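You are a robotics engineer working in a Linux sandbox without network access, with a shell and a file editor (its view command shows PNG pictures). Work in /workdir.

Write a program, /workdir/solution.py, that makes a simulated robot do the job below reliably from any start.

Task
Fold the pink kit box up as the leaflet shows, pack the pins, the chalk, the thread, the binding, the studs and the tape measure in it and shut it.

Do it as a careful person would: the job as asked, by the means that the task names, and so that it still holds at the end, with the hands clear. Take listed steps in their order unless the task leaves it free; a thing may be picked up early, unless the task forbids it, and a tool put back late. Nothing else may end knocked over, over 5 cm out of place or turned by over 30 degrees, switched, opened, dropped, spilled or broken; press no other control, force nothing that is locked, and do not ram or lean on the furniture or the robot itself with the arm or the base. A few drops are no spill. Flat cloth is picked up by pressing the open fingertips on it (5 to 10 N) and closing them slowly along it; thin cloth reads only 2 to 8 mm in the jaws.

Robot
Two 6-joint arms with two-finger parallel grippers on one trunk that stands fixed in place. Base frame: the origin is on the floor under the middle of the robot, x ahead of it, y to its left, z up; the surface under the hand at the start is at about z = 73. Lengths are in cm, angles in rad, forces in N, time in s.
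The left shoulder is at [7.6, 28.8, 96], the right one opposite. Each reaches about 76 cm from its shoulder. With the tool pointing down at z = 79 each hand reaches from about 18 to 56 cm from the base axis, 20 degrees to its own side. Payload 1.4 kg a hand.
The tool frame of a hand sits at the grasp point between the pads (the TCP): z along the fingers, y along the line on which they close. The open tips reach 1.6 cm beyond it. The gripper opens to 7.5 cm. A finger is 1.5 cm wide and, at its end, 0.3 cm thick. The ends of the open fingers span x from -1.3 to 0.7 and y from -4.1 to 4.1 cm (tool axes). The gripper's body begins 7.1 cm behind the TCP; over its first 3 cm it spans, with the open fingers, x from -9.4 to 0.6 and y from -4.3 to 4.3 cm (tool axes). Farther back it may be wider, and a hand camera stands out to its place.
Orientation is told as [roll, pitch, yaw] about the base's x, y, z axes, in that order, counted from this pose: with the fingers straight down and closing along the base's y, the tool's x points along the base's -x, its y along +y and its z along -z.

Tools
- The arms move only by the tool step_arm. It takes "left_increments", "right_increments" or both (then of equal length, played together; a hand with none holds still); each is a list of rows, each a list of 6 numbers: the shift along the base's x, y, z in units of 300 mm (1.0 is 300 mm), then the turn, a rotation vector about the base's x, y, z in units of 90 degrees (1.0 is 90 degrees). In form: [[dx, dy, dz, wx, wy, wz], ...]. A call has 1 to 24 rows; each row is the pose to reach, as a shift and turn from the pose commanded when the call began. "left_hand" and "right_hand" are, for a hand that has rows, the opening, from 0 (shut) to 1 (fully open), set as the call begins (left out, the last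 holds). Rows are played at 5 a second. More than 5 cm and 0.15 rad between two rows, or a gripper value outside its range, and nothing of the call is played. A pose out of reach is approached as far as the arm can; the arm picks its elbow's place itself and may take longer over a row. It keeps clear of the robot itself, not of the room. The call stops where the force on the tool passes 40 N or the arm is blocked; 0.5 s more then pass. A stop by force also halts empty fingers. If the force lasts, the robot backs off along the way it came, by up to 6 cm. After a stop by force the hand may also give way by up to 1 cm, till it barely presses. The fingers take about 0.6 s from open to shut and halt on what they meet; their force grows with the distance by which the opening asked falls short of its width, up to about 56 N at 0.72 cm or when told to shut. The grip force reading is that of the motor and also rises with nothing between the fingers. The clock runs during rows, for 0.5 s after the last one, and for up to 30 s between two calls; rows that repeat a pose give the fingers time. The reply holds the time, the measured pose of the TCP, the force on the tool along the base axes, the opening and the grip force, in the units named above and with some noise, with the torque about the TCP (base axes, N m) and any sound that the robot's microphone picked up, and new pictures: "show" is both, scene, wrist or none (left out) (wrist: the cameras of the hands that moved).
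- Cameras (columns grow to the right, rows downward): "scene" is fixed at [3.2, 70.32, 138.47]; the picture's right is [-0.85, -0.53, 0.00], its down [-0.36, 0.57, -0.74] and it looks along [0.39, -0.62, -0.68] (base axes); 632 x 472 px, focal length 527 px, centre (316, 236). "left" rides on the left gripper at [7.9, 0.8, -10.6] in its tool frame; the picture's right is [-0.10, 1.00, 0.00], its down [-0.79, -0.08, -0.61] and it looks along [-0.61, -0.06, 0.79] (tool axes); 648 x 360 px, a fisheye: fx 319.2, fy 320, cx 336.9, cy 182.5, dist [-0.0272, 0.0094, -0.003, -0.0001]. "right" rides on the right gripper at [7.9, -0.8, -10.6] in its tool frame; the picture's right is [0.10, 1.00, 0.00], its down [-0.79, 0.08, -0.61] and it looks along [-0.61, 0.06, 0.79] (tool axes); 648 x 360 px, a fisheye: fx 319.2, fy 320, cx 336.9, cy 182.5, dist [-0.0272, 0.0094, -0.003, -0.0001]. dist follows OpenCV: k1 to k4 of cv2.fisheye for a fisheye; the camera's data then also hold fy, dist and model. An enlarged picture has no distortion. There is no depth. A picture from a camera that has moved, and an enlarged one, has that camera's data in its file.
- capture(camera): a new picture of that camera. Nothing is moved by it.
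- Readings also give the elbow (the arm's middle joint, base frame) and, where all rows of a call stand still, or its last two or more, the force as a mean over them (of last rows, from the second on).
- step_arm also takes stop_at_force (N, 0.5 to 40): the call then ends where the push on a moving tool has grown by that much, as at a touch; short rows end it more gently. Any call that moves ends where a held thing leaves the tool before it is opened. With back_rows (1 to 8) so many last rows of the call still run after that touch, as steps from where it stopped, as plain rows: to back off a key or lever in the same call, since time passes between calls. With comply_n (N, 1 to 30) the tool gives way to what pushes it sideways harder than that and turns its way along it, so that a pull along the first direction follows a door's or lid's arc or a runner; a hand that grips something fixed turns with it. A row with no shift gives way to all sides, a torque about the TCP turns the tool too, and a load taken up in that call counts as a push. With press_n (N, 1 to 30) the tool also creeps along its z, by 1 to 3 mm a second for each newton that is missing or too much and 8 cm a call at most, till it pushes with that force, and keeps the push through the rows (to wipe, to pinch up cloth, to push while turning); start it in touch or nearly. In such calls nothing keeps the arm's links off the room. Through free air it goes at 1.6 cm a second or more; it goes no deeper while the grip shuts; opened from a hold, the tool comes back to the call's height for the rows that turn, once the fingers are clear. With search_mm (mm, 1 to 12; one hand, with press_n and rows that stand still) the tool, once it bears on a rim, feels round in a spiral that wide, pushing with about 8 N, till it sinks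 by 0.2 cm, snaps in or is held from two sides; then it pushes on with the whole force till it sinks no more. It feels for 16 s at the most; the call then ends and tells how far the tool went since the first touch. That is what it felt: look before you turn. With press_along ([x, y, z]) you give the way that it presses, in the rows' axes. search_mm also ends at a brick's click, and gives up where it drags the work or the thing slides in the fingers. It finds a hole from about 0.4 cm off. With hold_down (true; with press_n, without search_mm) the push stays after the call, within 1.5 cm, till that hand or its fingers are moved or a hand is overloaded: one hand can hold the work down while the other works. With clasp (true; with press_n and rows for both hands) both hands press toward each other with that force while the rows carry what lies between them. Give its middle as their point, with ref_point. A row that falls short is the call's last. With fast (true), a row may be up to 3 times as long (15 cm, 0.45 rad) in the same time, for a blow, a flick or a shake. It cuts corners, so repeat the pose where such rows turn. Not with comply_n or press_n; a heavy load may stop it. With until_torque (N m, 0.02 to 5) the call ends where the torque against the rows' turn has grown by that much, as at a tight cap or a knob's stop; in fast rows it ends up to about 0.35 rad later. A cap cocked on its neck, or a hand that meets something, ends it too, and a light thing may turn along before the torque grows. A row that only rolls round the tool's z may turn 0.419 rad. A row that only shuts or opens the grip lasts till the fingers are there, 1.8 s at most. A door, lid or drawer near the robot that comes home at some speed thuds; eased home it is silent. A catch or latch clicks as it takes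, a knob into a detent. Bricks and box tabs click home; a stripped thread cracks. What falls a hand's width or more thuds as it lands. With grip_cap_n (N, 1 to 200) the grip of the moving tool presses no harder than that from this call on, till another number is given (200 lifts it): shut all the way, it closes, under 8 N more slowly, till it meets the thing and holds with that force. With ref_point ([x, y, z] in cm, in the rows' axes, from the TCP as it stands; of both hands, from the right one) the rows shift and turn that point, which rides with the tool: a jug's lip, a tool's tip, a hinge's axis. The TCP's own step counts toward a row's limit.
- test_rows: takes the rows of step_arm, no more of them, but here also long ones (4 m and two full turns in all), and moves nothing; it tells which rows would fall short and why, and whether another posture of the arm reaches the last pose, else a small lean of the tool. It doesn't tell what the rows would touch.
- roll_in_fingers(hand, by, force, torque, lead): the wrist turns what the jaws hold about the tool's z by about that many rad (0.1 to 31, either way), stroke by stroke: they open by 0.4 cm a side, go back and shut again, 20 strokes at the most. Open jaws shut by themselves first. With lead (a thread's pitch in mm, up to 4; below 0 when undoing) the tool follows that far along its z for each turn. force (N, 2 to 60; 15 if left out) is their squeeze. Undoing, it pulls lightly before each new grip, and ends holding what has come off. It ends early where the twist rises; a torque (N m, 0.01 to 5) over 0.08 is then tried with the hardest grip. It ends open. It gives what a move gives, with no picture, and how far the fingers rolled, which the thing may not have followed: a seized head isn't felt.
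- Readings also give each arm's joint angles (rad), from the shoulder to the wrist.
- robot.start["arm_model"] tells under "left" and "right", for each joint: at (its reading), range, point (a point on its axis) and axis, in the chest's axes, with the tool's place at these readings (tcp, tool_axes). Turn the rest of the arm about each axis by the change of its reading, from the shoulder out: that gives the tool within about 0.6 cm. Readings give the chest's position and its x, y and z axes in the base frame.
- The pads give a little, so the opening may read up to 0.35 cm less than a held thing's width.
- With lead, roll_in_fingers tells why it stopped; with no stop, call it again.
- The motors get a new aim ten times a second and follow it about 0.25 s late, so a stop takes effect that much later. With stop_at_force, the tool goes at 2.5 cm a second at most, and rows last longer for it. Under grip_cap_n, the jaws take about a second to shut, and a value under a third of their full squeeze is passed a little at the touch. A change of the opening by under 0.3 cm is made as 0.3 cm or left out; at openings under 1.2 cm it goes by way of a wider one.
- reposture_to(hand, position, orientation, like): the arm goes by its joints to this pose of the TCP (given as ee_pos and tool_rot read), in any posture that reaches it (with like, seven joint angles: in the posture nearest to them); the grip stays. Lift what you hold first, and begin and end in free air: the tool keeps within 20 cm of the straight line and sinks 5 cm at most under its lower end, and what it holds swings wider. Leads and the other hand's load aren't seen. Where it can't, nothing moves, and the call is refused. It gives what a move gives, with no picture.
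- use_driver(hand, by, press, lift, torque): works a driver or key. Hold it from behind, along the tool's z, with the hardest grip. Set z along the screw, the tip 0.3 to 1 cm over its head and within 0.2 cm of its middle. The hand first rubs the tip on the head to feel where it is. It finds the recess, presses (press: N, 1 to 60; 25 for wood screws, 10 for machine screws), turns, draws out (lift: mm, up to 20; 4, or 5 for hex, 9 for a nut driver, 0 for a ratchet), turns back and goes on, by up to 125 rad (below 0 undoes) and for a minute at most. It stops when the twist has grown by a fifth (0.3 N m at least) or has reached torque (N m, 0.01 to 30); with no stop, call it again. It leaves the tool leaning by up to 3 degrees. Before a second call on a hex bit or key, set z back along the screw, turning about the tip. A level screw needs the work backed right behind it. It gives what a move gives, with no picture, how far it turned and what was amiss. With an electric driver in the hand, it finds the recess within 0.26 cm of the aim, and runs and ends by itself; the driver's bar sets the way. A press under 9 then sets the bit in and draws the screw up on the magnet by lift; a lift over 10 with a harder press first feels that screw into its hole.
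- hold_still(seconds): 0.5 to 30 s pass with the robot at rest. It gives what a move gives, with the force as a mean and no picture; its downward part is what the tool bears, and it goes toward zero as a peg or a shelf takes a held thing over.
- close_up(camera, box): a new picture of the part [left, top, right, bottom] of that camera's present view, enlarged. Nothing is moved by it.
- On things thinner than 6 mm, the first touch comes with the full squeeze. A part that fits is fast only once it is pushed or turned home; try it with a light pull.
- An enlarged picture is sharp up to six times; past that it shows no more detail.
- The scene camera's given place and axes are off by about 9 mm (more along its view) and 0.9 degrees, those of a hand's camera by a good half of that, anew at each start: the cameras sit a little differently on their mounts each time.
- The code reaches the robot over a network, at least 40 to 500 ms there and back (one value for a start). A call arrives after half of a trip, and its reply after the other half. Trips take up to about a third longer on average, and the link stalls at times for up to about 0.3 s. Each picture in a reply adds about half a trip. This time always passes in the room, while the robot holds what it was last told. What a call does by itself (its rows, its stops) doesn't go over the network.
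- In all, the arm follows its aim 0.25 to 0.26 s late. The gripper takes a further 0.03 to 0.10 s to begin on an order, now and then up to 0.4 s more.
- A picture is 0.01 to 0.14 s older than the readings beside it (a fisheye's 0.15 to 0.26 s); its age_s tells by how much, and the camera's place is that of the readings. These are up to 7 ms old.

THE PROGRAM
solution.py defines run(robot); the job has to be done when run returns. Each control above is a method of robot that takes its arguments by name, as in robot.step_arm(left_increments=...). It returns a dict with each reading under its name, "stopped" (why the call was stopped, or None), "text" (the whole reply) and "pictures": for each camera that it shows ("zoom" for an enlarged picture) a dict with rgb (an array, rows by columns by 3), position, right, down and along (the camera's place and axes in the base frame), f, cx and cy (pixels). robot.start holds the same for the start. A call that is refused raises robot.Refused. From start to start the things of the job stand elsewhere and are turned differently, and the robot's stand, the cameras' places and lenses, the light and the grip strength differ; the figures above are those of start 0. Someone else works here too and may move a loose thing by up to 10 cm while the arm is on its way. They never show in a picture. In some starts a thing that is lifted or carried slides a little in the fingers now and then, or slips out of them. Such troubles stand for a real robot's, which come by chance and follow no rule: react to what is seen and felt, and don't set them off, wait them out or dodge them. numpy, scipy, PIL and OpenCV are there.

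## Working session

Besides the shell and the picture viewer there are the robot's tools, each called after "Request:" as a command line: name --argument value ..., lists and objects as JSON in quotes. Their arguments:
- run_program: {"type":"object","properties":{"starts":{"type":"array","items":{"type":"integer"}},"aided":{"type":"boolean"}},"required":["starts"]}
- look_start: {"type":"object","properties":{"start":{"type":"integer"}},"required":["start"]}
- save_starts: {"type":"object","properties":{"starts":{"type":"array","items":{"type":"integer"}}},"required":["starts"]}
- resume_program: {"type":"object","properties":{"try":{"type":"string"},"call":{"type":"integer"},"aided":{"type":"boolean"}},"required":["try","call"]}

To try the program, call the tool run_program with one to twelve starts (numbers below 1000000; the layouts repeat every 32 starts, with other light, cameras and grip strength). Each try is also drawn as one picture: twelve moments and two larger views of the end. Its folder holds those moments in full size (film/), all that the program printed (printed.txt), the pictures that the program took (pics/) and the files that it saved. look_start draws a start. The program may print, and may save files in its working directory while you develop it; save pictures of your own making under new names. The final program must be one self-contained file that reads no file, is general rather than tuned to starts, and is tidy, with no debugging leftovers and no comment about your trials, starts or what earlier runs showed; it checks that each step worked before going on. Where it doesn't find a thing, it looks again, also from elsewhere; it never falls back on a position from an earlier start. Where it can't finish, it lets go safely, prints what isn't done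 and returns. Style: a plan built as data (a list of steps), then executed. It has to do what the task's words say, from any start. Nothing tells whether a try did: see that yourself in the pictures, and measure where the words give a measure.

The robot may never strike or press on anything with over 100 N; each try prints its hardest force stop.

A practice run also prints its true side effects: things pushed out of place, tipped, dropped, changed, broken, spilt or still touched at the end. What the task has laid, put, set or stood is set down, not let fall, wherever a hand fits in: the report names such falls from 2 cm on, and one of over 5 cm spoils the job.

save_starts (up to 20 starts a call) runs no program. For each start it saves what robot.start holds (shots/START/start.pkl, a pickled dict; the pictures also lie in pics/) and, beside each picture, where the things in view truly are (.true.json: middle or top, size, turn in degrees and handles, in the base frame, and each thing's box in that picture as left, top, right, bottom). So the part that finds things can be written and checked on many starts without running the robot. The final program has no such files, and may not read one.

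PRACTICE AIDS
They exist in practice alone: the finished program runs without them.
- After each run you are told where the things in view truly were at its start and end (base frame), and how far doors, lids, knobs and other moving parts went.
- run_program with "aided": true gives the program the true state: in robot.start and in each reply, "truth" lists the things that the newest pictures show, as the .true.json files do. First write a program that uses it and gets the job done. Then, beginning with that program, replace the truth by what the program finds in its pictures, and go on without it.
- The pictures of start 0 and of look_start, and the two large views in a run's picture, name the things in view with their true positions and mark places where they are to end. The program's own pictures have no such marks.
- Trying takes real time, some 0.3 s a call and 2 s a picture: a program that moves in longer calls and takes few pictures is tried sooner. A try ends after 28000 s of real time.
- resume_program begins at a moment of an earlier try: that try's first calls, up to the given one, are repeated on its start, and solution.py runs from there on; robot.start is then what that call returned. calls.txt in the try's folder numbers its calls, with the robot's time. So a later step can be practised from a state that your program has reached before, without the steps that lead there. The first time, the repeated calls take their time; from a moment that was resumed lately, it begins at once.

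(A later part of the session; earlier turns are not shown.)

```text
truly, at the start (base frame, cm): pink kit box middle [31.6, 20.5, 73.1], turned -62.0 degrees; pins middle [53.9, -11.5, 74.8], turned -88.0 degrees; pink kit box inside top [31.7, 20.6, 73.3], turned -62.0 degrees; chalk middle [44.6, -20.8, 74.7], turned -98.0 degrees; thread middle [36.0, -10.9, 74.8], turned -84.0 degrees; binding middle [35.6, -20.5, 74.8], turned -95.0 degrees; studs middle [53.6, -21.1, 74.8], turned -92.0 degrees; tape measure middle [44.9, -11.4, 74.8], turned -92.0 degrees; small work board middle [44.8, -16.0, 73.4], turned -92.0 degrees; pink kit box right front ear middle [28.1, 4.0, 73.1], turned to -0.0 degrees (shut 90.0, open 0.0); pink kit box front wall middle [22.2, 15.6, 73.1], turned to -0.0 degrees (shut 90.0, open 0.0); pink kit box wall top middle [19.8, 14.3, 73.1], turned to -0.0 degrees (shut 90.0, open 0.0); pink kit box inner wall middle [17.4, 13.1, 73.1], turned to -0.0 degrees (shut 90.0, open 0.0); pink kit box right side middle [37.6, 9.0, 73.1], turned to 0.0 degrees (shut 90.0, open 0.0); pink kit box right back ear middle [46.9, 13.9, 73.1], turned to 0.0 degrees (shut 90.0, open 0.0); pink kit box left front ear middle [16.0, 27.1, 73.1], turned to -0.0 degrees (shut 90.0, open 0.0)
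truly, at the end (base frame, cm): pink kit box middle [35.0, 9.1, 73.1], turned 7.0 degrees; pink kit box back wall middle [34.1, 17.4, 75.6], turned to 87.5 degrees (shut 90.0, open 0.0); pink kit box lid middle [35.0, 9.8, 77.8], turned to 93.9 degrees (shut 90.0, open 0.0); pink kit box left back ear middle [26.2, 16.0, 75.6], turned to 89.6 degrees (shut 90.0, open 0.0); pink kit box right lid wing middle [45.0, 10.8, 75.9], turned to 92.8 degrees (shut 90.0, open 0.0); pink kit box right side middle [45.6, 10.4, 75.6], turned to 89.8 degrees (shut 90.0, open 0.0); small work board middle [44.8, -16.0, 73.4], turned -92.0 degrees; pink kit box left lid wing middle [24.9, 8.4, 75.9], turned to 91.4 degrees (shut 90.0, open 0.0); pink kit box wall top middle [36.0, 1.3, 78.0], turned to 80.5 degrees (shut 90.0, open 0.0); pink kit box left side middle [24.4, 7.9, 75.6], turned to 89.5 degrees (shut 90.0, open 0.0); pink kit box lid flap middle [35.9, 2.2, 75.6], turned to 85.8 degrees (shut 90.0, open 0.0); pink kit box inner wall middle [35.9, 1.7, 75.7], turned to 98.5 degrees (shut 90.0, open 0.0); pink kit box front wall middle [36.0, 1.0, 75.6], turned to 89.5 degrees (shut 90.0, open 0.0)
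truly, parts that move: pink kit box right front ear turns from 90 (shut) to 0 (open) degrees: -0 at the start, -18.7 to 154.6 on the way, 89.6 at the end; pink kit box front wall turns from 90 (shut) to 0 (open) degrees: -0 at the start, -0.3 to 90.6 on the way, 89.5 at the end; pink kit box wall top turns from 90 (shut) to 0 (open) degrees: -0 at the start, -1.7 to 81.7 on the way, 80.5 at the end; pink kit box inner wall turns from 90 (shut) to 0 (open) degrees: -0 at the start, -0 to 127.4 on the way, 98.5 at the end; pink kit box right side turns from 90 (shut) to 0 (open) degrees: 0 at the start, 0 to 144.3 on the way, 89.8 at the end; pink kit box right back ear turns from 90 (shut) to 0 (open) degrees: 0 at the start, -19 to 154.5 on the way, 89.4 at the end; pink kit box left front ear turns from 90 (shut) to 0 (open) degrees: -0 at the start, -19 to 147.2 on the way, 89.6 at the end; pink kit box back wall turns from 90 (shut) to 0 (open) degrees: -0 at the start, -1.1 to 90.5 on the way, 87.5 at the end
While packing the pins: the pins slipped out
The box is folded, packed and shut.
cpu 143

start 158: the program ran to its end; ended at 1743 s after 685 calls; force stops 0; side effects: none; picture: runs/120_start158/film.png
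truly, at the start (base frame, cm): pink kit box middle [33.2, 21.5, 73.1], turned -18.0 degrees; pins middle [38.9, -26.4, 74.8], turned 120.0 degrees; pink kit box inside top [33.2, 21.6, 73.3], turned -18.0 degrees; chalk middle [42.7, -13.8, 74.7], turned 110.0 degrees; thread middle [55.0, -18.4, 74.8], turned 124.0 degrees; binding middle [50.7, -9.8, 74.8], turned 113.0 degrees; studs middle [34.6, -17.8, 74.8], turned 116.0 degrees; tape measure middle [46.8, -22.2, 74.8], turned 116.0 degrees; pink kit box wall top middle [29.0, 8.8, 73.1], turned to -0.0 degrees (shut 90.0, open 0.0); pink kit box inner wall middle [28.2, 6.2, 73.1], turned to -0.0 degrees (shut 90.0, open 0.0); pink kit box front wall middle [29.9, 11.4, 73.1], turned to -0.0 degrees (shut 90.0, open 0.0); pink kit box right front ear middle [42.2, 7.2, 73.1], turned to -0.0 degrees (shut 90.0, open 0.0); small work board middle [44.8, -18.1, 73.4], turned 116.0 degrees; pink kit box right side middle [45.6, 17.4, 73.1], turned to 0.0 degrees (shut 90.0, open 0.0); pink kit box left front ear middle [17.4, 15.3, 73.1], turned to -0.0 degrees (shut 90.0, open 0.0); pink kit box left side middle [20.7, 25.5, 73.1], turned to 0.0 degrees (shut 90.0, open 0.0)
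truly, at the end (base frame, cm): pink kit box middle [34.8, 6.8, 73.1], turned 8.0 degrees; pink kit box back wall middle [33.7, 15.0, 75.6], turned to 87.5 degrees (shut 90.0, open 0.0); small work board middle [44.8, -18.1, 73.4], turned 116.0 degrees; pink kit box lid middle [34.7, 7.5, 77.8], turned to 93.8 degrees (shut 90.0, open 0.0); pink kit box right lid wing middle [44.8, 8.7, 75.9], turned to 93.0 degrees (shut 90.0, open 0.0); pink kit box right side middle [45.3, 8.3, 75.6], turned to 90.5 degrees (shut 90.0, open 0.0); pink kit box left back ear middle [25.8, 13.5, 75.6], turned to 89.5 degrees (shut 90.0, open 0.0); pink kit box wall top middle [35.9, -1.0, 78.0], turned to 82.7 degrees (shut 90.0, open 0.0); pink kit box left lid wing middle [24.7, 5.8, 75.9], turned to 91.7 degrees (shut 90.0, open 0.0); pink kit box front wall middle [36.0, -1.3, 75.6], turned to 89.4 degrees (shut 90.0, open 0.0); pink kit box inner wall middle [35.9, -0.6, 75.7], turned to 96.3 degrees (shut 90.0, open 0.0); pink kit box left side middle [24.3, 5.3, 75.6], turned to 89.4 degrees (shut 90.0, open 0.0); pink kit box lid flap middle [35.8, -0.1, 75.6], turned to 85.9 degrees (shut 90.0, open 0.0)
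truly, parts that move: pink kit box wall top turns from 90 (shut) to 0 (open) degrees: -0 at the start, -0.4 to 83.9 on the way, 82.7 at the end; pink kit box inner wall turns from 90 (shut) to 0 (open) degrees: -0 at the start, -0 to 127.1 on the way, 96.3 at the end; pink kit box front wall turns from 90 (shut) to 0 (open) degrees: -0 at the start, -0.2 to 90.6 on the way, 89.4 at the end; pink kit box right front ear turns from 90 (shut) to 0 (open) degrees: -0 at the start, -19.1 to 154.2 on the way, 89.6 at the end; pink kit box right side turns from 90 (shut) to 0 (open) degrees: 0 at the start, 0 to 144.4 on the way, 90.5 at the end; pink kit box left front ear turns from 90 (shut) to 0 (open) degrees: -0 at the start, -18.1 to 147.3 on the way, 89.6 at the end; pink kit box left side turns from 90 (shut) to 0 (open) degrees: 0 at the start, 0 to 144 on the way, 89.4 at the end; pink kit box back wall turns from 90 (shut) to 0 (open) degrees: -0 at the start, -1.8 to 90.5 on the way, 87.5 at the end
The box is folded, packed and shut.
cpu 128

start 159: the program ran to its end; ended at 1639 s after 698 calls; force stops 0; side effects: none; picture: runs/120_start159/film.png
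truly, at the start (base frame, cm): pink kit box middle [34.6, 14.7, 73.1], turned -63.0 degrees; pins middle [32.1, -23.9, 74.8], turned 107.0 degrees; pink kit box inside top [34.7, 14.7, 73.3], turned -63.0 degrees; chalk middle [38.7, -12.5, 74.7], turned 97.0 degrees; thread middle [49.7, -19.8, 74.8], turned 111.0 degrees; binding middle [47.5, -10.4, 74.8], turned 100.0 degrees; studs middle [30.0, -14.5, 74.8], turned 103.0 degrees; tape measure middle [40.9, -21.6, 74.8], turned 103.0 degrees; pink kit box front wall middle [25.1, 9.9, 73.1], turned to -0.0 degrees (shut 90.0, open 0.0); pink kit box wall top middle [22.7, 8.7, 73.1], turned to -0.0 degrees (shut 90.0, open 0.0); pink kit box right front ear middle [30.8, -1.8, 73.1], turned to -0.0 degrees (shut 90.0, open 0.0); pink kit box inner wall middle [20.3, 7.5, 73.1], turned to -0.0 degrees (shut 90.0, open 0.0); small work board middle [39.8, -17.1, 73.4], turned 103.0 degrees; pink kit box right side middle [40.4, 3.0, 73.1], turned to 0.0 degrees (shut 90.0, open 0.0); pink kit box left front ear middle [19.1, 21.5, 73.1], turned to -0.0 degrees (shut 90.0, open 0.0); pink kit box left side middle [28.7, 26.3, 73.1], turned to 0.0 degrees (shut 90.0, open 0.0)
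truly, at the end (base frame, cm): pink kit box middle [38.9, 11.9, 73.1], turned 13.0 degrees; pink kit box back wall middle [37.0, 20.0, 75.6], turned to 87.4 degrees (shut 90.0, open 0.0); pink kit box lid middle [38.8, 12.6, 77.9], turned to 92.8 degrees (shut 90.0, open 0.0); pink kit box left back ear middle [29.4, 17.7, 75.6], turned to 89.4 degrees (shut 90.0, open 0.0); small work board middle [39.8, -17.1, 73.4], turned 103.0 degrees; pink kit box right side middle [49.3, 14.4, 75.6], turned to 89.6 degrees (shut 90.0, open 0.0); pink kit box left lid wing middle [29.0, 10.0, 76.1], turned to 92.3 degrees (shut 90.0, open 0.0); pink kit box wall top middle [40.8, 4.3, 78.0], turned to 81.9 degrees (shut 90.0, open 0.0); pink kit box left side middle [28.6, 9.4, 75.6], turned to 89.2 degrees (shut 90.0, open 0.0); pink kit box lid flap middle [40.6, 5.1, 75.9], turned to 86.8 degrees (shut 90.0, open 0.0); pink kit box inner wall middle [40.7, 4.7, 75.7], turned to 97.2 degrees (shut 90.0, open 0.0); pink kit box front wall middle [40.9, 4.0, 75.6], turned to 89.5 degrees (shut 90.0, open 0.0)
truly, parts that move: pink kit box front wall turns from 90 (shut) to 0 (open) degrees: -0 at the start, -0.2 to 90.6 on the way, 89.5 at the end; pink kit box wall top turns from 90 (shut) to 0 (open) degrees: -0 at the start, -1 to 83.4 on the way, 81.9 at the end; pink kit box right front ear turns from 90 (shut) to 0 (open) degrees: -0 at the start, -18.4 to 154.2 on the way, 89.6 at the end; pink kit box inner wall turns from 90 (shut) to 0 (open) degrees: -0 at the start, -0 to 126.3 on the way, 97.2 at the end; pink kit box right side turns from 90 (shut) to 0 (open) degrees: 0 at the start, 0 to 144.1 on the way, 89.6 at the end; pink kit box left front ear turns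 from 90 (shut) to 0 (open) degrees: -0 at the start, -18.2 to 147.9 on the way, 89.6 at the end; pink kit box left side turns from 90 (shut) to 0 (open) degrees: 0 at the start, 0 to 144.1 on the way, 89.2 at the end; pink kit box left back ear turns from 90 (shut) to 0 (open) degrees: 0 at the start, -18.6 to 147.4 on the way, 89.4 at the end
While folding the lid flap: the flap lies too flat
The box is folded, packed and shut.
cpu 139

start 160: the program ran to its end; ended at 1985 s after 712 calls; force stops 0; side effects: none; picture: runs/120_start160/film.png
truly, at the start (base frame, cm): pink kit box middle [34.5, 25.1, 73.1], turned -103.0 degrees; pins middle [51.9, -34.0, 74.8], turned -156.0 degrees; pink kit box inside top [34.7, 25.1, 73.3], turned -103.0 degrees; chalk middle [39.8, -28.7, 74.7], turned -166.0 degrees; thread middle [45.9, -17.0, 74.8], turned -152.0 degrees; binding middle [36.8, -20.2, 74.8], turned -163.0 degrees; studs middle [42.9, -37.2, 74.8], turned -160.0 degrees; tape measure middle [48.7, -25.6, 74.8], turned -160.0 degrees; pink kit box right side middle [31.7, 12.4, 73.1], turned to 0.0 degrees (shut 90.0, open 0.0); pink kit box right front ear middle [21.2, 14.7, 73.1], turned to -0.0 degrees (shut 90.0, open 0.0); pink kit box right back ear middle [42.0, 10.1, 73.1], turned to 0.0 degrees (shut 90.0, open 0.0); small work board middle [44.4, -27.1, 73.4], turned -160.0 degrees; pink kit box front wall middle [24.2, 27.4, 73.1], turned to -0.0 degrees (shut 90.0, open 0.0); pink kit box wall top middle [21.5, 28.0, 73.1], turned to -0.0 degrees (shut 90.0, open 0.0); pink kit box back wall middle [44.9, 22.9, 73.1], turned to -0.0 degrees (shut 90.0, open 0.0); pink kit box inner wall middle [18.9, 28.6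, 73.1], turned to -0.0 degrees (shut 90.0, open 0.0)
truly, at the end (base frame, cm): pink kit box middle [30.0, 9.8, 73.1], turned 0.0 degrees; small work board middle [44.4, -27.1, 73.4], turned -160.0 degrees; pink kit box back wall middle [30.0, 18.1, 75.6], turned to 87.5 degrees (shut 90.0, open 0.0); pink kit box lid middle [30.0, 10.6, 77.7], turned to 94.2 degrees (shut 90.0, open 0.0); pink kit box right lid wing middle [40.1, 10.3, 75.9], turned to 92.3 degrees (shut 90.0, open 0.0); pink kit box right side middle [40.6, 9.8, 75.6], turned to 89.6 degrees (shut 90.0, open 0.0); pink kit box left back ear middle [22.0, 17.7, 75.6], turned to 89.5 degrees (shut 90.0, open 0.0); pink kit box wall top middle [29.9, 2.0, 78.0], turned to 80.6 degrees (shut 90.0, open 0.0); pink kit box left lid wing middle [19.9, 10.3, 75.9], turned to 92.9 degrees (shut 90.0, open 0.0); pink kit box inner wall middle [30.0, 2.4, 75.7], turned to 98.4 degrees (shut 90.0, open 0.0); pink kit box left side middle [19.3, 9.9, 75.6], turned to 89.5 degrees (shut 90.0, open 0.0); pink kit box front wall middle [29.9, 1.7, 75.6], turned to 89.5 degrees (shut 90.0, open 0.0)
truly, parts that move: pink kit box right side turns from 90 (shut) to 0 (open) degrees: 0 at the start, 0 to 144 on the way, 89.6 at the end; pink kit box right front ear turns from 90 (shut) to 0 (open) degrees: -0 at the start, -18.1 to 154.1 on the way, 89.6 at the end; pink kit box right back ear turns from 90 (shut) to 0 (open) degrees: 0 at the start, -18.5 to 154.2 on the way, 89.4 at the end; pink kit box front wall turns from 90 (shut) to 0 (open) degrees: -0 at the start, -0.2 to 90.6 on the way, 89.5 at the end; pink kit box wall top turns from 90 (shut) to 0 (open) degrees: -0 at the start, -0.8 to 82.1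 on the way, 80.6 at the end; pink kit box back wall turns from 90 (shut) to 0 (open) degrees: -0 at the start, -1.2 to 90.5 on the way, 87.5 at the end; pink kit box inner wall turns from 90 (shut) to 0 (open) degrees: -0 at the start, -0 to 126.1 on the way, 98.4 at the end; pink kit box left back ear turns from 90 (shut) to 0 (open) degrees: 0 at the start, -20.7 to 147.5 on the way, 89.5 at the end
The box is folded, packed and shut.
cpu 119

start 162: the program ran to its end; ended at 2034 s after 876 calls; force stops 1, the hardest at 40 N; side effects: none; picture: runs/120_start162/film.png
truly, at the start (base frame, cm): pink kit box middle [33.4, 25.7, 73.1], turned 11.0 degrees; pins middle [65.4, 2.1, 74.8], turned -80.0 degrees; pink kit box inside top [33.4, 25.9, 73.3], turned 11.0 degrees; chalk middle [57.4, -8.3, 74.7], turned -90.0 degrees; thread middle [47.5, 0.4, 74.8], turned -76.0 degrees; binding middle [48.4, -9.2, 74.8], turned -87.0 degrees; studs middle [66.3, -7.4, 74.8], turned -84.0 degrees; tape measure middle [56.4, 1.0, 74.8], turned -84.0 degrees; pink kit box front wall middle [35.5, 15.3, 73.1], turned to -0.0 degrees (shut 90.0, open 0.0); pink kit box wall top middle [36.1, 12.7, 73.1], turned to -0.0 degrees (shut 90.0, open 0.0); pink kit box inner wall middle [36.6, 10.0, 73.1], turned to -0.0 degrees (shut 90.0, open 0.0); pink kit box left front ear middle [22.8, 12.6, 73.1], turned to -0.0 degrees (shut 90.0, open 0.0); pink kit box left side middle [20.6, 23.1, 73.1], turned to 0.0 degrees (shut 90.0, open 0.0); pink kit box right front ear middle [48.4, 17.8, 73.1], turned to -0.0 degrees (shut 90.0, open 0.0); pink kit box right side middle [46.2, 28.3, 73.1], turned to 0.0 degrees (shut 90.0, open 0.0); pink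 kit box back wall middle [31.4, 36.1, 73.1], turned to -0.0 degrees (shut 90.0, open 0.0)
truly, at the end (base frame, cm): pink kit box middle [31.1, 3.6, 73.1], turned -1.0 degrees; pink kit box inside top [31.1, 3.7, 73.3], turned -1.0 degrees; pink kit box back wall middle [31.1, 11.8, 75.6], turned to 87.5 degrees (shut 90.0, open 0.0); kit box leaflet middle [55.6, 53.7, 86.3], turned -59.0 degrees; pink kit box wall top middle [31.0, -4.3, 78.0], turned to 81.1 degrees (shut 90.0, open 0.0); pink kit box lid middle [31.1, 4.3, 77.8], turned to 93.8 degrees (shut 90.0, open 0.0); pink kit box left back ear middle [23.2, 11.5, 75.6], turned to 89.5 degrees (shut 90.0, open 0.0); pink kit box right lid wing middle [41.2, 3.9, 75.9], turned to 93.1 degrees (shut 90.0, open 0.0); pink kit box front wall middle [31.0, -4.6, 75.6], turned to 89.5 degrees (shut 90.0, open 0.0); pink kit box right side middle [41.7, 3.4, 75.6], turned to 89.4 degrees (shut 90.0, open 0.0); pink kit box inner wall middle [31.0, -3.9, 75.7], turned to 98.0 degrees (shut 90.0, open 0.0); pink kit box lid flap middle [31.0, -3.5, 75.6], turned to 85.9 degrees (shut 90.0, open 0.0)
truly, parts that move: pink kit box front wall turns from 90 (shut) to 0 (open) degrees: -0 at the start, -0.4 to 90.6 on the way, 89.5 at the end; pink kit box wall top turns from 90 (shut) to 0 (open) degrees: -0 at the start, -0.7 to 82.2 on the way, 81.1 at the end; pink kit box inner wall turns from 90 (shut) to 0 (open) degrees: -0 at the start, -0.1 to 125 on the way, 98 at the end; pink kit box left front ear turns from 90 (shut) to 0 (open) degrees: -0 at the start, -13.9 to 148 on the way, 89.6 at the end; pink kit box left side turns from 90 (shut) to 0 (open) degrees: 0 at the start, 0 to 142.6 on the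 way, 89.4 at the end; pink kit box right front ear turns from 90 (shut) to 0 (open) degrees: -0 at the start, -20.7 to 154.5 on the way, 89.6 at the end; pink kit box right side turns from 90 (shut) to 0 (open) degrees: 0 at the start, 0 to 145 on the way, 89.4 at the end; pink kit box back wall turns from 90 (shut) to 0 (open) degrees: -0 at the start, -1.5 to 90.5 on the way, 87.5 at the end
While lifting the right side: stopped in row 9 (left hand): the force on the tool passed its limit at 40 N (the readings are from after the stop); the commanded pose is now the measured one
The box is folded, packed and shut.
cpu 159

start 164: the program ran to its end; ended at 2553 s after 1124 calls; force stops 1, the hardest at 40 N; side effects: none; picture: runs/120_start164/film.png
truly, at the start (base frame, cm): pink kit box middle [30.0, 17.3, 73.1], turned -55.0 degrees; pins middle [43.3, -11.4, 74.8], turned 114.0 degrees; pink kit box inside top [30.1, 17.4, 73.3], turned -55.0 degrees; chalk middle [48.6, 0.7, 74.7], turned 104.0 degrees; thread middle [60.3, -5.3, 74.8], turned 118.0 degrees; binding middle [57.0, 3.8, 74.8], turned 107.0 degrees; studs middle [40.1, -2.3, 74.8], turned 110.0 degrees; tape measure middle [51.7, -8.1, 74.8], turned 110.0 degrees; pink kit box back wall middle [38.7, 23.3, 73.1], turned to -0.0 degrees (shut 90.0, open 0.0); pink kit box right side middle [37.4, 6.5, 73.1], turned to 0.0 degrees (shut 90.0, open 0.0); pink kit box right back ear middle [46.0, 12.5, 73.1], turned to 0.0 degrees (shut 90.0, open 0.0); pink kit box left side middle [22.6, 28.1, 73.1], turned to 0.0 degrees (shut 90.0, open 0.0); pink kit box left back ear middle [31.2, 34.0, 73.1], turned to 0.0 degrees (shut 90.0, open 0.0); pink kit box front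 wall middle [21.2, 11.3, 73.1], turned to -0.0 degrees (shut 90.0, open 0.0); pink kit box lid middle [47.0, 29.0, 73.1], turned to 0.0 degrees (shut 90.0, open 0.0); pink kit box right front ear middle [28.5, 0.4, 73.1], turned to -0.0 degrees (shut 90.0, open 0.0)
truly, at the end (base frame, cm): pink kit box middle [33.6, 15.3, 73.2], turned 11.0 degrees; pins middle [28.2, 11.0, 74.2], turned 101.0 degrees; pink kit box inside top [33.6, 15.5, 73.3], turned 11.0 degrees; chalk middle [38.8, 20.3, 74.2], turned 101.0 degrees; thread middle [40.1, 13.0, 74.2], turned -78.0 degrees; binding middle [26.8, 17.9, 74.2], turned 101.0 degrees; studs middle [34.3, 12.4, 74.2], turned 152.0 degrees; tape measure middle [32.5, 19.4, 74.2], turned 179.0 degrees; pink kit box right back ear middle [39.9, 24.7, 75.5], turned to 85.7 degrees (shut 90.0, open 0.0); pink kit box right lid wing middle [39.6, 37.8, 75.0], turned to 93.7 degrees (shut 90.0, open 0.0); pink kit box right side middle [44.1, 17.3, 75.6], turned to 90.2 degrees (shut 90.0, open 0.0); pink kit box back wall middle [31.7, 25.7, 73.2], turned to -0.0 degrees (shut 90.0, open 0.0); pink kit box left back ear middle [24.3, 21.8, 75.6], turned to 85.3 degrees (shut 90.0, open 0.0); pink kit box lid middle [29.8, 35.6, 73.1], turned to 0.0 degrees (shut 90.0, open 0.0); pink kit box wall top middle [35.1, 7.6, 78.0], turned to 83.8 degrees (shut 90.0, open 0.0); pink kit box lid flap middle [28.2, 44.1, 74.8], turned to 57.6 degrees (shut 90.0, open 0.0)
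truly, parts that move: pink kit box back wall turns from 90 (shut) to 0 (open) degrees: -0 at the start, -1.6 to 0.5 on the way, -0 at the end; pink kit box right side turns from 90 (shut) to 0 (open) degrees: 0 at the start, 0 to 143.9 on the way, 90.2 at the end; pink kit box right back ear turns from 90 (shut) to 0 (open) degrees: 0 at the start, -18.2 to 147.2 on the way, 85.7 at the end; pink kit box left side turns from 90 (shut) to 0 (open) degrees: 0 at the start, 0 to 144.6 on the way, 89.7 at the end; pink kit box left back ear turns from 90 (shut) to 0 (open) degrees: 0 at the start, -20 to 147.4 on the way, 85.3 at the end; pink kit box front wall turns from 90 (shut) to 0 (open) degrees: -0 at the start, -0.3 to 90.6 on the way, 89.4 at the end; pink kit box lid turns from 90 (shut) to 0 (open) degrees: 0 at the start, -0.1 to 1.6 on the way, 0 at the end; pink kit box right front ear turns from 90 (shut) to 0 (open) degrees: -0 at the start, -17.8 to 154.2 on the way, 89.6 at the end
While lifting the left side: stopped in row 8 (left hand): the force on the tool passed its limit at 40 N (the readings are from after the stop); the commanded pose is now the measured one
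While folding the lid flap: the flap lies too flat
While raising the back wall: there is no place at which it can be done
While raising the back wall: there is no place at which it can be done
While raising the back wall: there is no place at which it can be done
Not done: raising the back wall, shutting the lid
cpu 230
```

```bash
cd /workdir; ls runs | tail -30; wc -l src/[a-k]_*.py
```

```text
113_start139
114_start130
115_start139
116_start139
117_start141
117_start142
117_start143
117_start144
117_start145
117_start146
117_start147
117_start148
117_start149
117_start150
117_start151
117_start152
118_start147
119_start147
120_start145
120_start147
120_start153
120_start154
120_start155
120_start156
120_start157
120_start158
120_start159
120_start160
120_start162
120_start164
   248 src/a_base.py
   135 src/b_box.py
   124 src/c_eye.py
   257 src/d_belief.py
   175 src/e_room.py
   287 src/f_rig.py
   390 src/g_site.py
   312 src/h_steps.py
   250 src/i_pack.py
   220 src/j_lid.py
   230 src/k_plan.py
  2628 total
```

```bash
cd /workdir; cat src/j_lid.py
```

```text
# ---------------------------------------------------------------- shutting the lid

def lid_point(total, along=LID):
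    """A point on the lid, as (y, z) of the box, when lid and back wall share this angle as they do of themselves."""
    return (HALF_WIDTH, CARD / 2) + WALL * polar(np.interp(total, (0, 60, 105), (0, 48, 90))) + along * polar(total)


def lid_angles(total):
    wall = float(np.interp(total, (0, 60, 105), (0, 48, 90)))
    return {'back wall': wall, 'lid': total - wall}


def behind(facing, x=0):
    return Section((x, 0), (0, 1), facing)


def before(facing, x=0):
    return Section((x, 0), (0, -1), facing)


@dataclass(frozen=True)
class SquareEars(Step):
    """Turn a back ear that has been brushed outward square again, for it would pin the back wall down."""
    tries = 6
    TO = 100

    def __str__(self):
        return 'squaring the back ears'

    @staticmethod
    def worst(angles):
        return min('left back ear', 'right back ear', key=angles.get)

    def done(self, rig):
        angles = rig.belief.angles
        return angles[self.worst(angles)] >= 83 - rig.lenience(self) or angles['back wall'] > 15

    def ways(self, rig, angles):
        ear = Ear(self.worst(angles))
        return [Way((ear, facing), ear.aims(angles, facing, self.TO)) for facing in (-1, 1)]

    def perform(self, rig, way):
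        ear, facing = way.choice
        rig.approach('left', way.left[0], 3, way)
        ear.turn(rig, facing, self.TO, 89, 2)
        rig.look('left')


@dataclass(frozen=True)
class CreaseLid(Step):
    """Lift the lid by its flap, then push it upright from behind, while the other hand presses on what is packed."""
    tries = 3
    outcome = {'back wall': 50, 'lid': 15}
    halfway = [lid_angles(total) for total in (0, 25, 50, 75)]

    def __str__(self):
        return 'raising the back wall'

    def done(self, rig):
        return rise(rig.belief.angles, 'lid') >= 55

    @staticmethod
    def lifting(grasp, total):
        flap = total + grasp.rest + 4
        return replace(grasp.section, origin=(0, 0)).tip(lid_point(total) + grasp.radius * polar(flap), 90 - flap)

    @staticmethod
    def pushing(section, total, back=0.0):
        """The flank of the shut fingers against the lid's edge, their tips well behind the lid."""
        tilt = np.interp(total, (16, 40, 100, 180), (15, 25, 35, 10))
        flank, depth = max(total, 109 - tilt), np.interp(total, (16, 25, 85, 120), (4.5, 5.7, 3.4, 4))
        return section.tip(lid_point(total) - depth * polar(flank) + (0.4 + back) * polar(flank - 90), tilt)

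    def ways(self, rig, angles):
        """Only such as leave the box where it can be shut, for it is hard to move once the lid is up."""
        ways = []
        for shut, pitch in product(Shut().ways(rig, angles), (0, 15, -15, 30, -30)):
            section = shut.choice[0]
            grasp = Grasp(Section.across('lid flap', section.facing, pitch), FLAP, angles['lid flap'])
            aims = [self.pushing(section, 20, 1.5), self.pushing(section, 120), self.pushing(section, 62, 3).backed(6),
                    self.lifting(grasp, 66)]
            press = before(-section.facing, THINGS['studs'].slot[0]).tip((-THINGS['studs'].slot[1], 2.1), 28, force=(0, -10))
            if body_gap(stacked(grasp.aims()), angles, CARD, ['lid', 'lid flap']).min() > 0.1:
                ways.append(Way((section, grasp), shut.left + grasp.aims() + aims, shut.right + [press.shifted(7 * UP), press],
                                abs(pitch) / 100, stance=press.shifted(0)))
        return ways

    def perform(self, rig, way):
        section = way.choice[0]
        rig.hold_down(way, 10)
        if rise(rig.belief.angles, 'lid') < 16:
            self.lift(rig, way)
        total = rise(rig.belief.angles, 'lid')
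        if total < 16:
            raise Trouble('the lid has not come up')
        start = self.pushing(section, total, 1.5)
        rig.fly('left', start.shifted(9 * UP + 2 * Y).within(rig.frame).pose, 0)
        rig.follow('left', [start.shifted(3 * UP + Y), start], pace=2, free=True)
        rig.follow('left', [self.pushing(section, angle) for angle in np.linspace(total, 120, 24)], pace=1)
        rig.wait(12)
        rig.follow('left', [self.pushing(section, angle) for angle in np.linspace(120, 62, 10)], pace=2)
        rig.follow('left', [self.pushing(section, 62, 3), self.pushing(section, 62, 3).backed(6)], pace=2)
        rig.lift_holder(way)
        rig.belief.expect(self.outcome, 8)
        rig.look('right', 'scene', doubts=[lid_angles(total)])

    def lift(self, rig, way):
        rig.approach('left', way.choice[1].above(), 3.3, way)
        if not SquareEars().done(rig):
            raise Trouble('a back ear stands out')
        grasp = replace(way.choice[1], rest=rig.belief.angles['lid flap'])
        grasp.take(rig)
        rig.follow('left', [self.lifting(grasp, total) for total in np.linspace(0, 66, 12)])
        rig.wait(15)
        rig.follow('left', [self.lifting(grasp, total) for total in np.linspace(66, 30, 6)])
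        rig.grip('left', 3)
        rig.follow('left', [self.lifting(grasp, 30).backed(6)], pace=2, rest=2)
        rig.belief.expect(lid_angles(28))
        rig.look('left', 'scene', doubts=[lid_angles(0)])


@dataclass(frozen=True)
class Shut(Step):
    """The left hand brings the lid over; the right straddles its front edge, bends the flap in and presses it home."""
    tries = 4
    outcome = {'back wall': 89, 'lid': 91, 'lid flap': 86}
    SPRUNG = [{'back wall': wall, 'lid': lid, 'lid flap': 50} for wall, lid in ((55, 48), (83, 62), (86, 78))]
    halfway = [outcome, *SPRUNG, lid_angles(75), lid_angles(100)]
    KEPT = 153
    # The lid's and the flap's angle, and how far down the flap the outer fingertip is.
    TUCK = (66, 66, 3.4), (66, 82, 3.2), (66, 96, 3), (67, 106, 2.9), (69, 109, 2.8), (73, 108, 2.8), (78, 107, 2.7)

    def __str__(self):
        return 'shutting the lid'

    def done(self, rig):
        return rise(rig.belief.angles, 'lid') > 173

    @staticmethod
    def keeping(section, total, force=0):
        """The open jaws with one tip on the lid and the other behind the back wall."""
        tip = lid_point(total, 6.3) + 0.4 * polar(total - 90)
        tilt = min(52, np.degrees(np.arccos(min(1, (8.55 - tip[0]) / JAWS)))) if total > 120 else 52
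        return section.tip(tip, tilt, -JAWS / 2, force * polar(total + 90))

    @staticmethod
    def on_lid(lid, back=2.5):
        return (-HALF_WIDTH, WALL + CARD / 2) + (LID - back) * polar(90 - lid) + CARD / 2 * polar(180 - lid)

    def pressing(self, section, lid, tilt, width):
        return section.tip(self.on_lid(lid), tilt, -width / 2)

    def straddling(self, section, lid, flap, radius):
        """One fingertip on the lid and the other on the flap: the aim and the opening."""
        tip = self.on_lid(lid, 0) + radius * polar(90 - lid - flap) + CARD / 2 * (polar(180 - lid - flap) - polar(180 - lid))
        across = tip - self.on_lid(lid)
        return section.tip(tip, -np.degrees(np.arctan2(across[1], across[0])), norm(across) / 2), norm(across)

    def ways(self, rig, angles):
        ways = []
        for facing in (1, -1):
            back, front = behind(facing), before(-facing, facing)
            left = [self.keeping(back, 50).backed(12), self.keeping(back, 50), self.keeping(back, 110, 4), self.keeping(back, self.KEPT, 4)]
            right = [front.tip((10.3, 9), 50), front.tip((8.5, 3.9), 50), self.pressing(front, 54, 15, JAWS).shifted(3 * UP),
                     self.straddling(front, *self.TUCK[3])[0], self.pressing(front, 94, 0, 5)]
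            ways.append(Way((back, front), left, right))
        return ways

    def perform(self, rig, way):
        back, front = way.choice
        self.bring_over(rig, way)
        self.tuck(rig, front)
        rig.wait(15)
        kept, pressed = self.keeping(back, self.KEPT), self.pressing(front, 91, 0, rig.width('right'))
        rig.follow('left', [kept.shifted(Y + 2 * UP), kept.shifted(4 * Y + 9 * UP)], pace=1.5)
        rig.follow('right', [pressed.shifted(3 * UP), pressed.shifted(13 * UP - 3 * Y)], pace=1.5)
        rig.wait(5)
        rig.belief.expect(self.outcome, 4)
        rig.belief.loosen(0.5, 1, 0)
        rig.look('right', 'left', 'scene', doubts=self.SPRUNG)

    def bring_over(self, rig, way):
        """Push the lid over, with the right hand's fingers before the front wall so that the box does not slide."""
        back, front = way.choice
        rig.approach('right', way.right[0], 0, way)
        rig.follow('right', [front.tip((10.3, 3.9), 50)], pace=2, free=True)
        rig.follow('right', [way.right[1]], pace=0.7)
        total = min(rise(rig.belief.angles, 'lid') - 6, 130)
        rig.fly('left', self.keeping(back, total).backed(12).within(rig.frame).pose, JAWS)
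        rig.follow('left', [self.keeping(back, total)], pace=1.5)
        rig.follow('left', [self.keeping(back, angle, np.interp(angle, (65, 100), (0, 3))) for angle in np.linspace(total, self.KEPT, 24)])
        rig.follow('right', [front.tip((12.3, 5), 50), front.tip((16.3, 14), 30)], pace=2)
        rig.follow('right', [way.right[2].shifted(-6 * Y), way.right[2]], width=JAWS, free=True)
        rig.belief.expect({'back wall': 90, 'lid': self.KEPT - 90})
        rig.look('right', 'scene')

    def tuck(self, rig, front):
        """The box gives way with the left hand's tip behind it, and the right hand makes up for that and for its own lag."""
        lag = 0 * UP

        def steer(aim, width):
            give = carried(rig.local('left'), [(0, s * JAWS / 2, TIP) for s in (1, -1)])[:, 1].max() + 0.1 - HALF_WIDTH
            aim = aim.shifted(np.clip(give, 0, 2) * Y)
            rig.follow('right', [aim.shifted(lag)], pace=0.5, width=width, cap=200, rest=2)
            miss = (aim.pose - rig.local('right'))[:3, 3]
            lag[:] = np.clip(lag + 0.9 * miss, -2, 2)
            return -miss[2]

        rig.follow('right', [self.pressing(front, lid, tilt, JAWS) for lid, tilt in np.linspace((54, 15), (66, 10), 4)], pace=1.5)
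        steer(*self.straddling(front, 66, min(rig.belief.angles['lid flap'], 60) - 10, 3.5))
        for stage in self.TUCK:
            aim, width = self.straddling(front, *stage)
            steer(aim, width)
        if steer(*self.straddling(front, 82, 101, 1.8)) > 0.9:
            raise Trouble('the flap has come down on the front wall')
        lag[:] = 0
        for lid, tilt, width in ((85, 8, 3.6), (88, 0, 5), (91, 0, 5), (91, 0, 5)):
            steer(self.pressing(front, lid, tilt, width), width)
```

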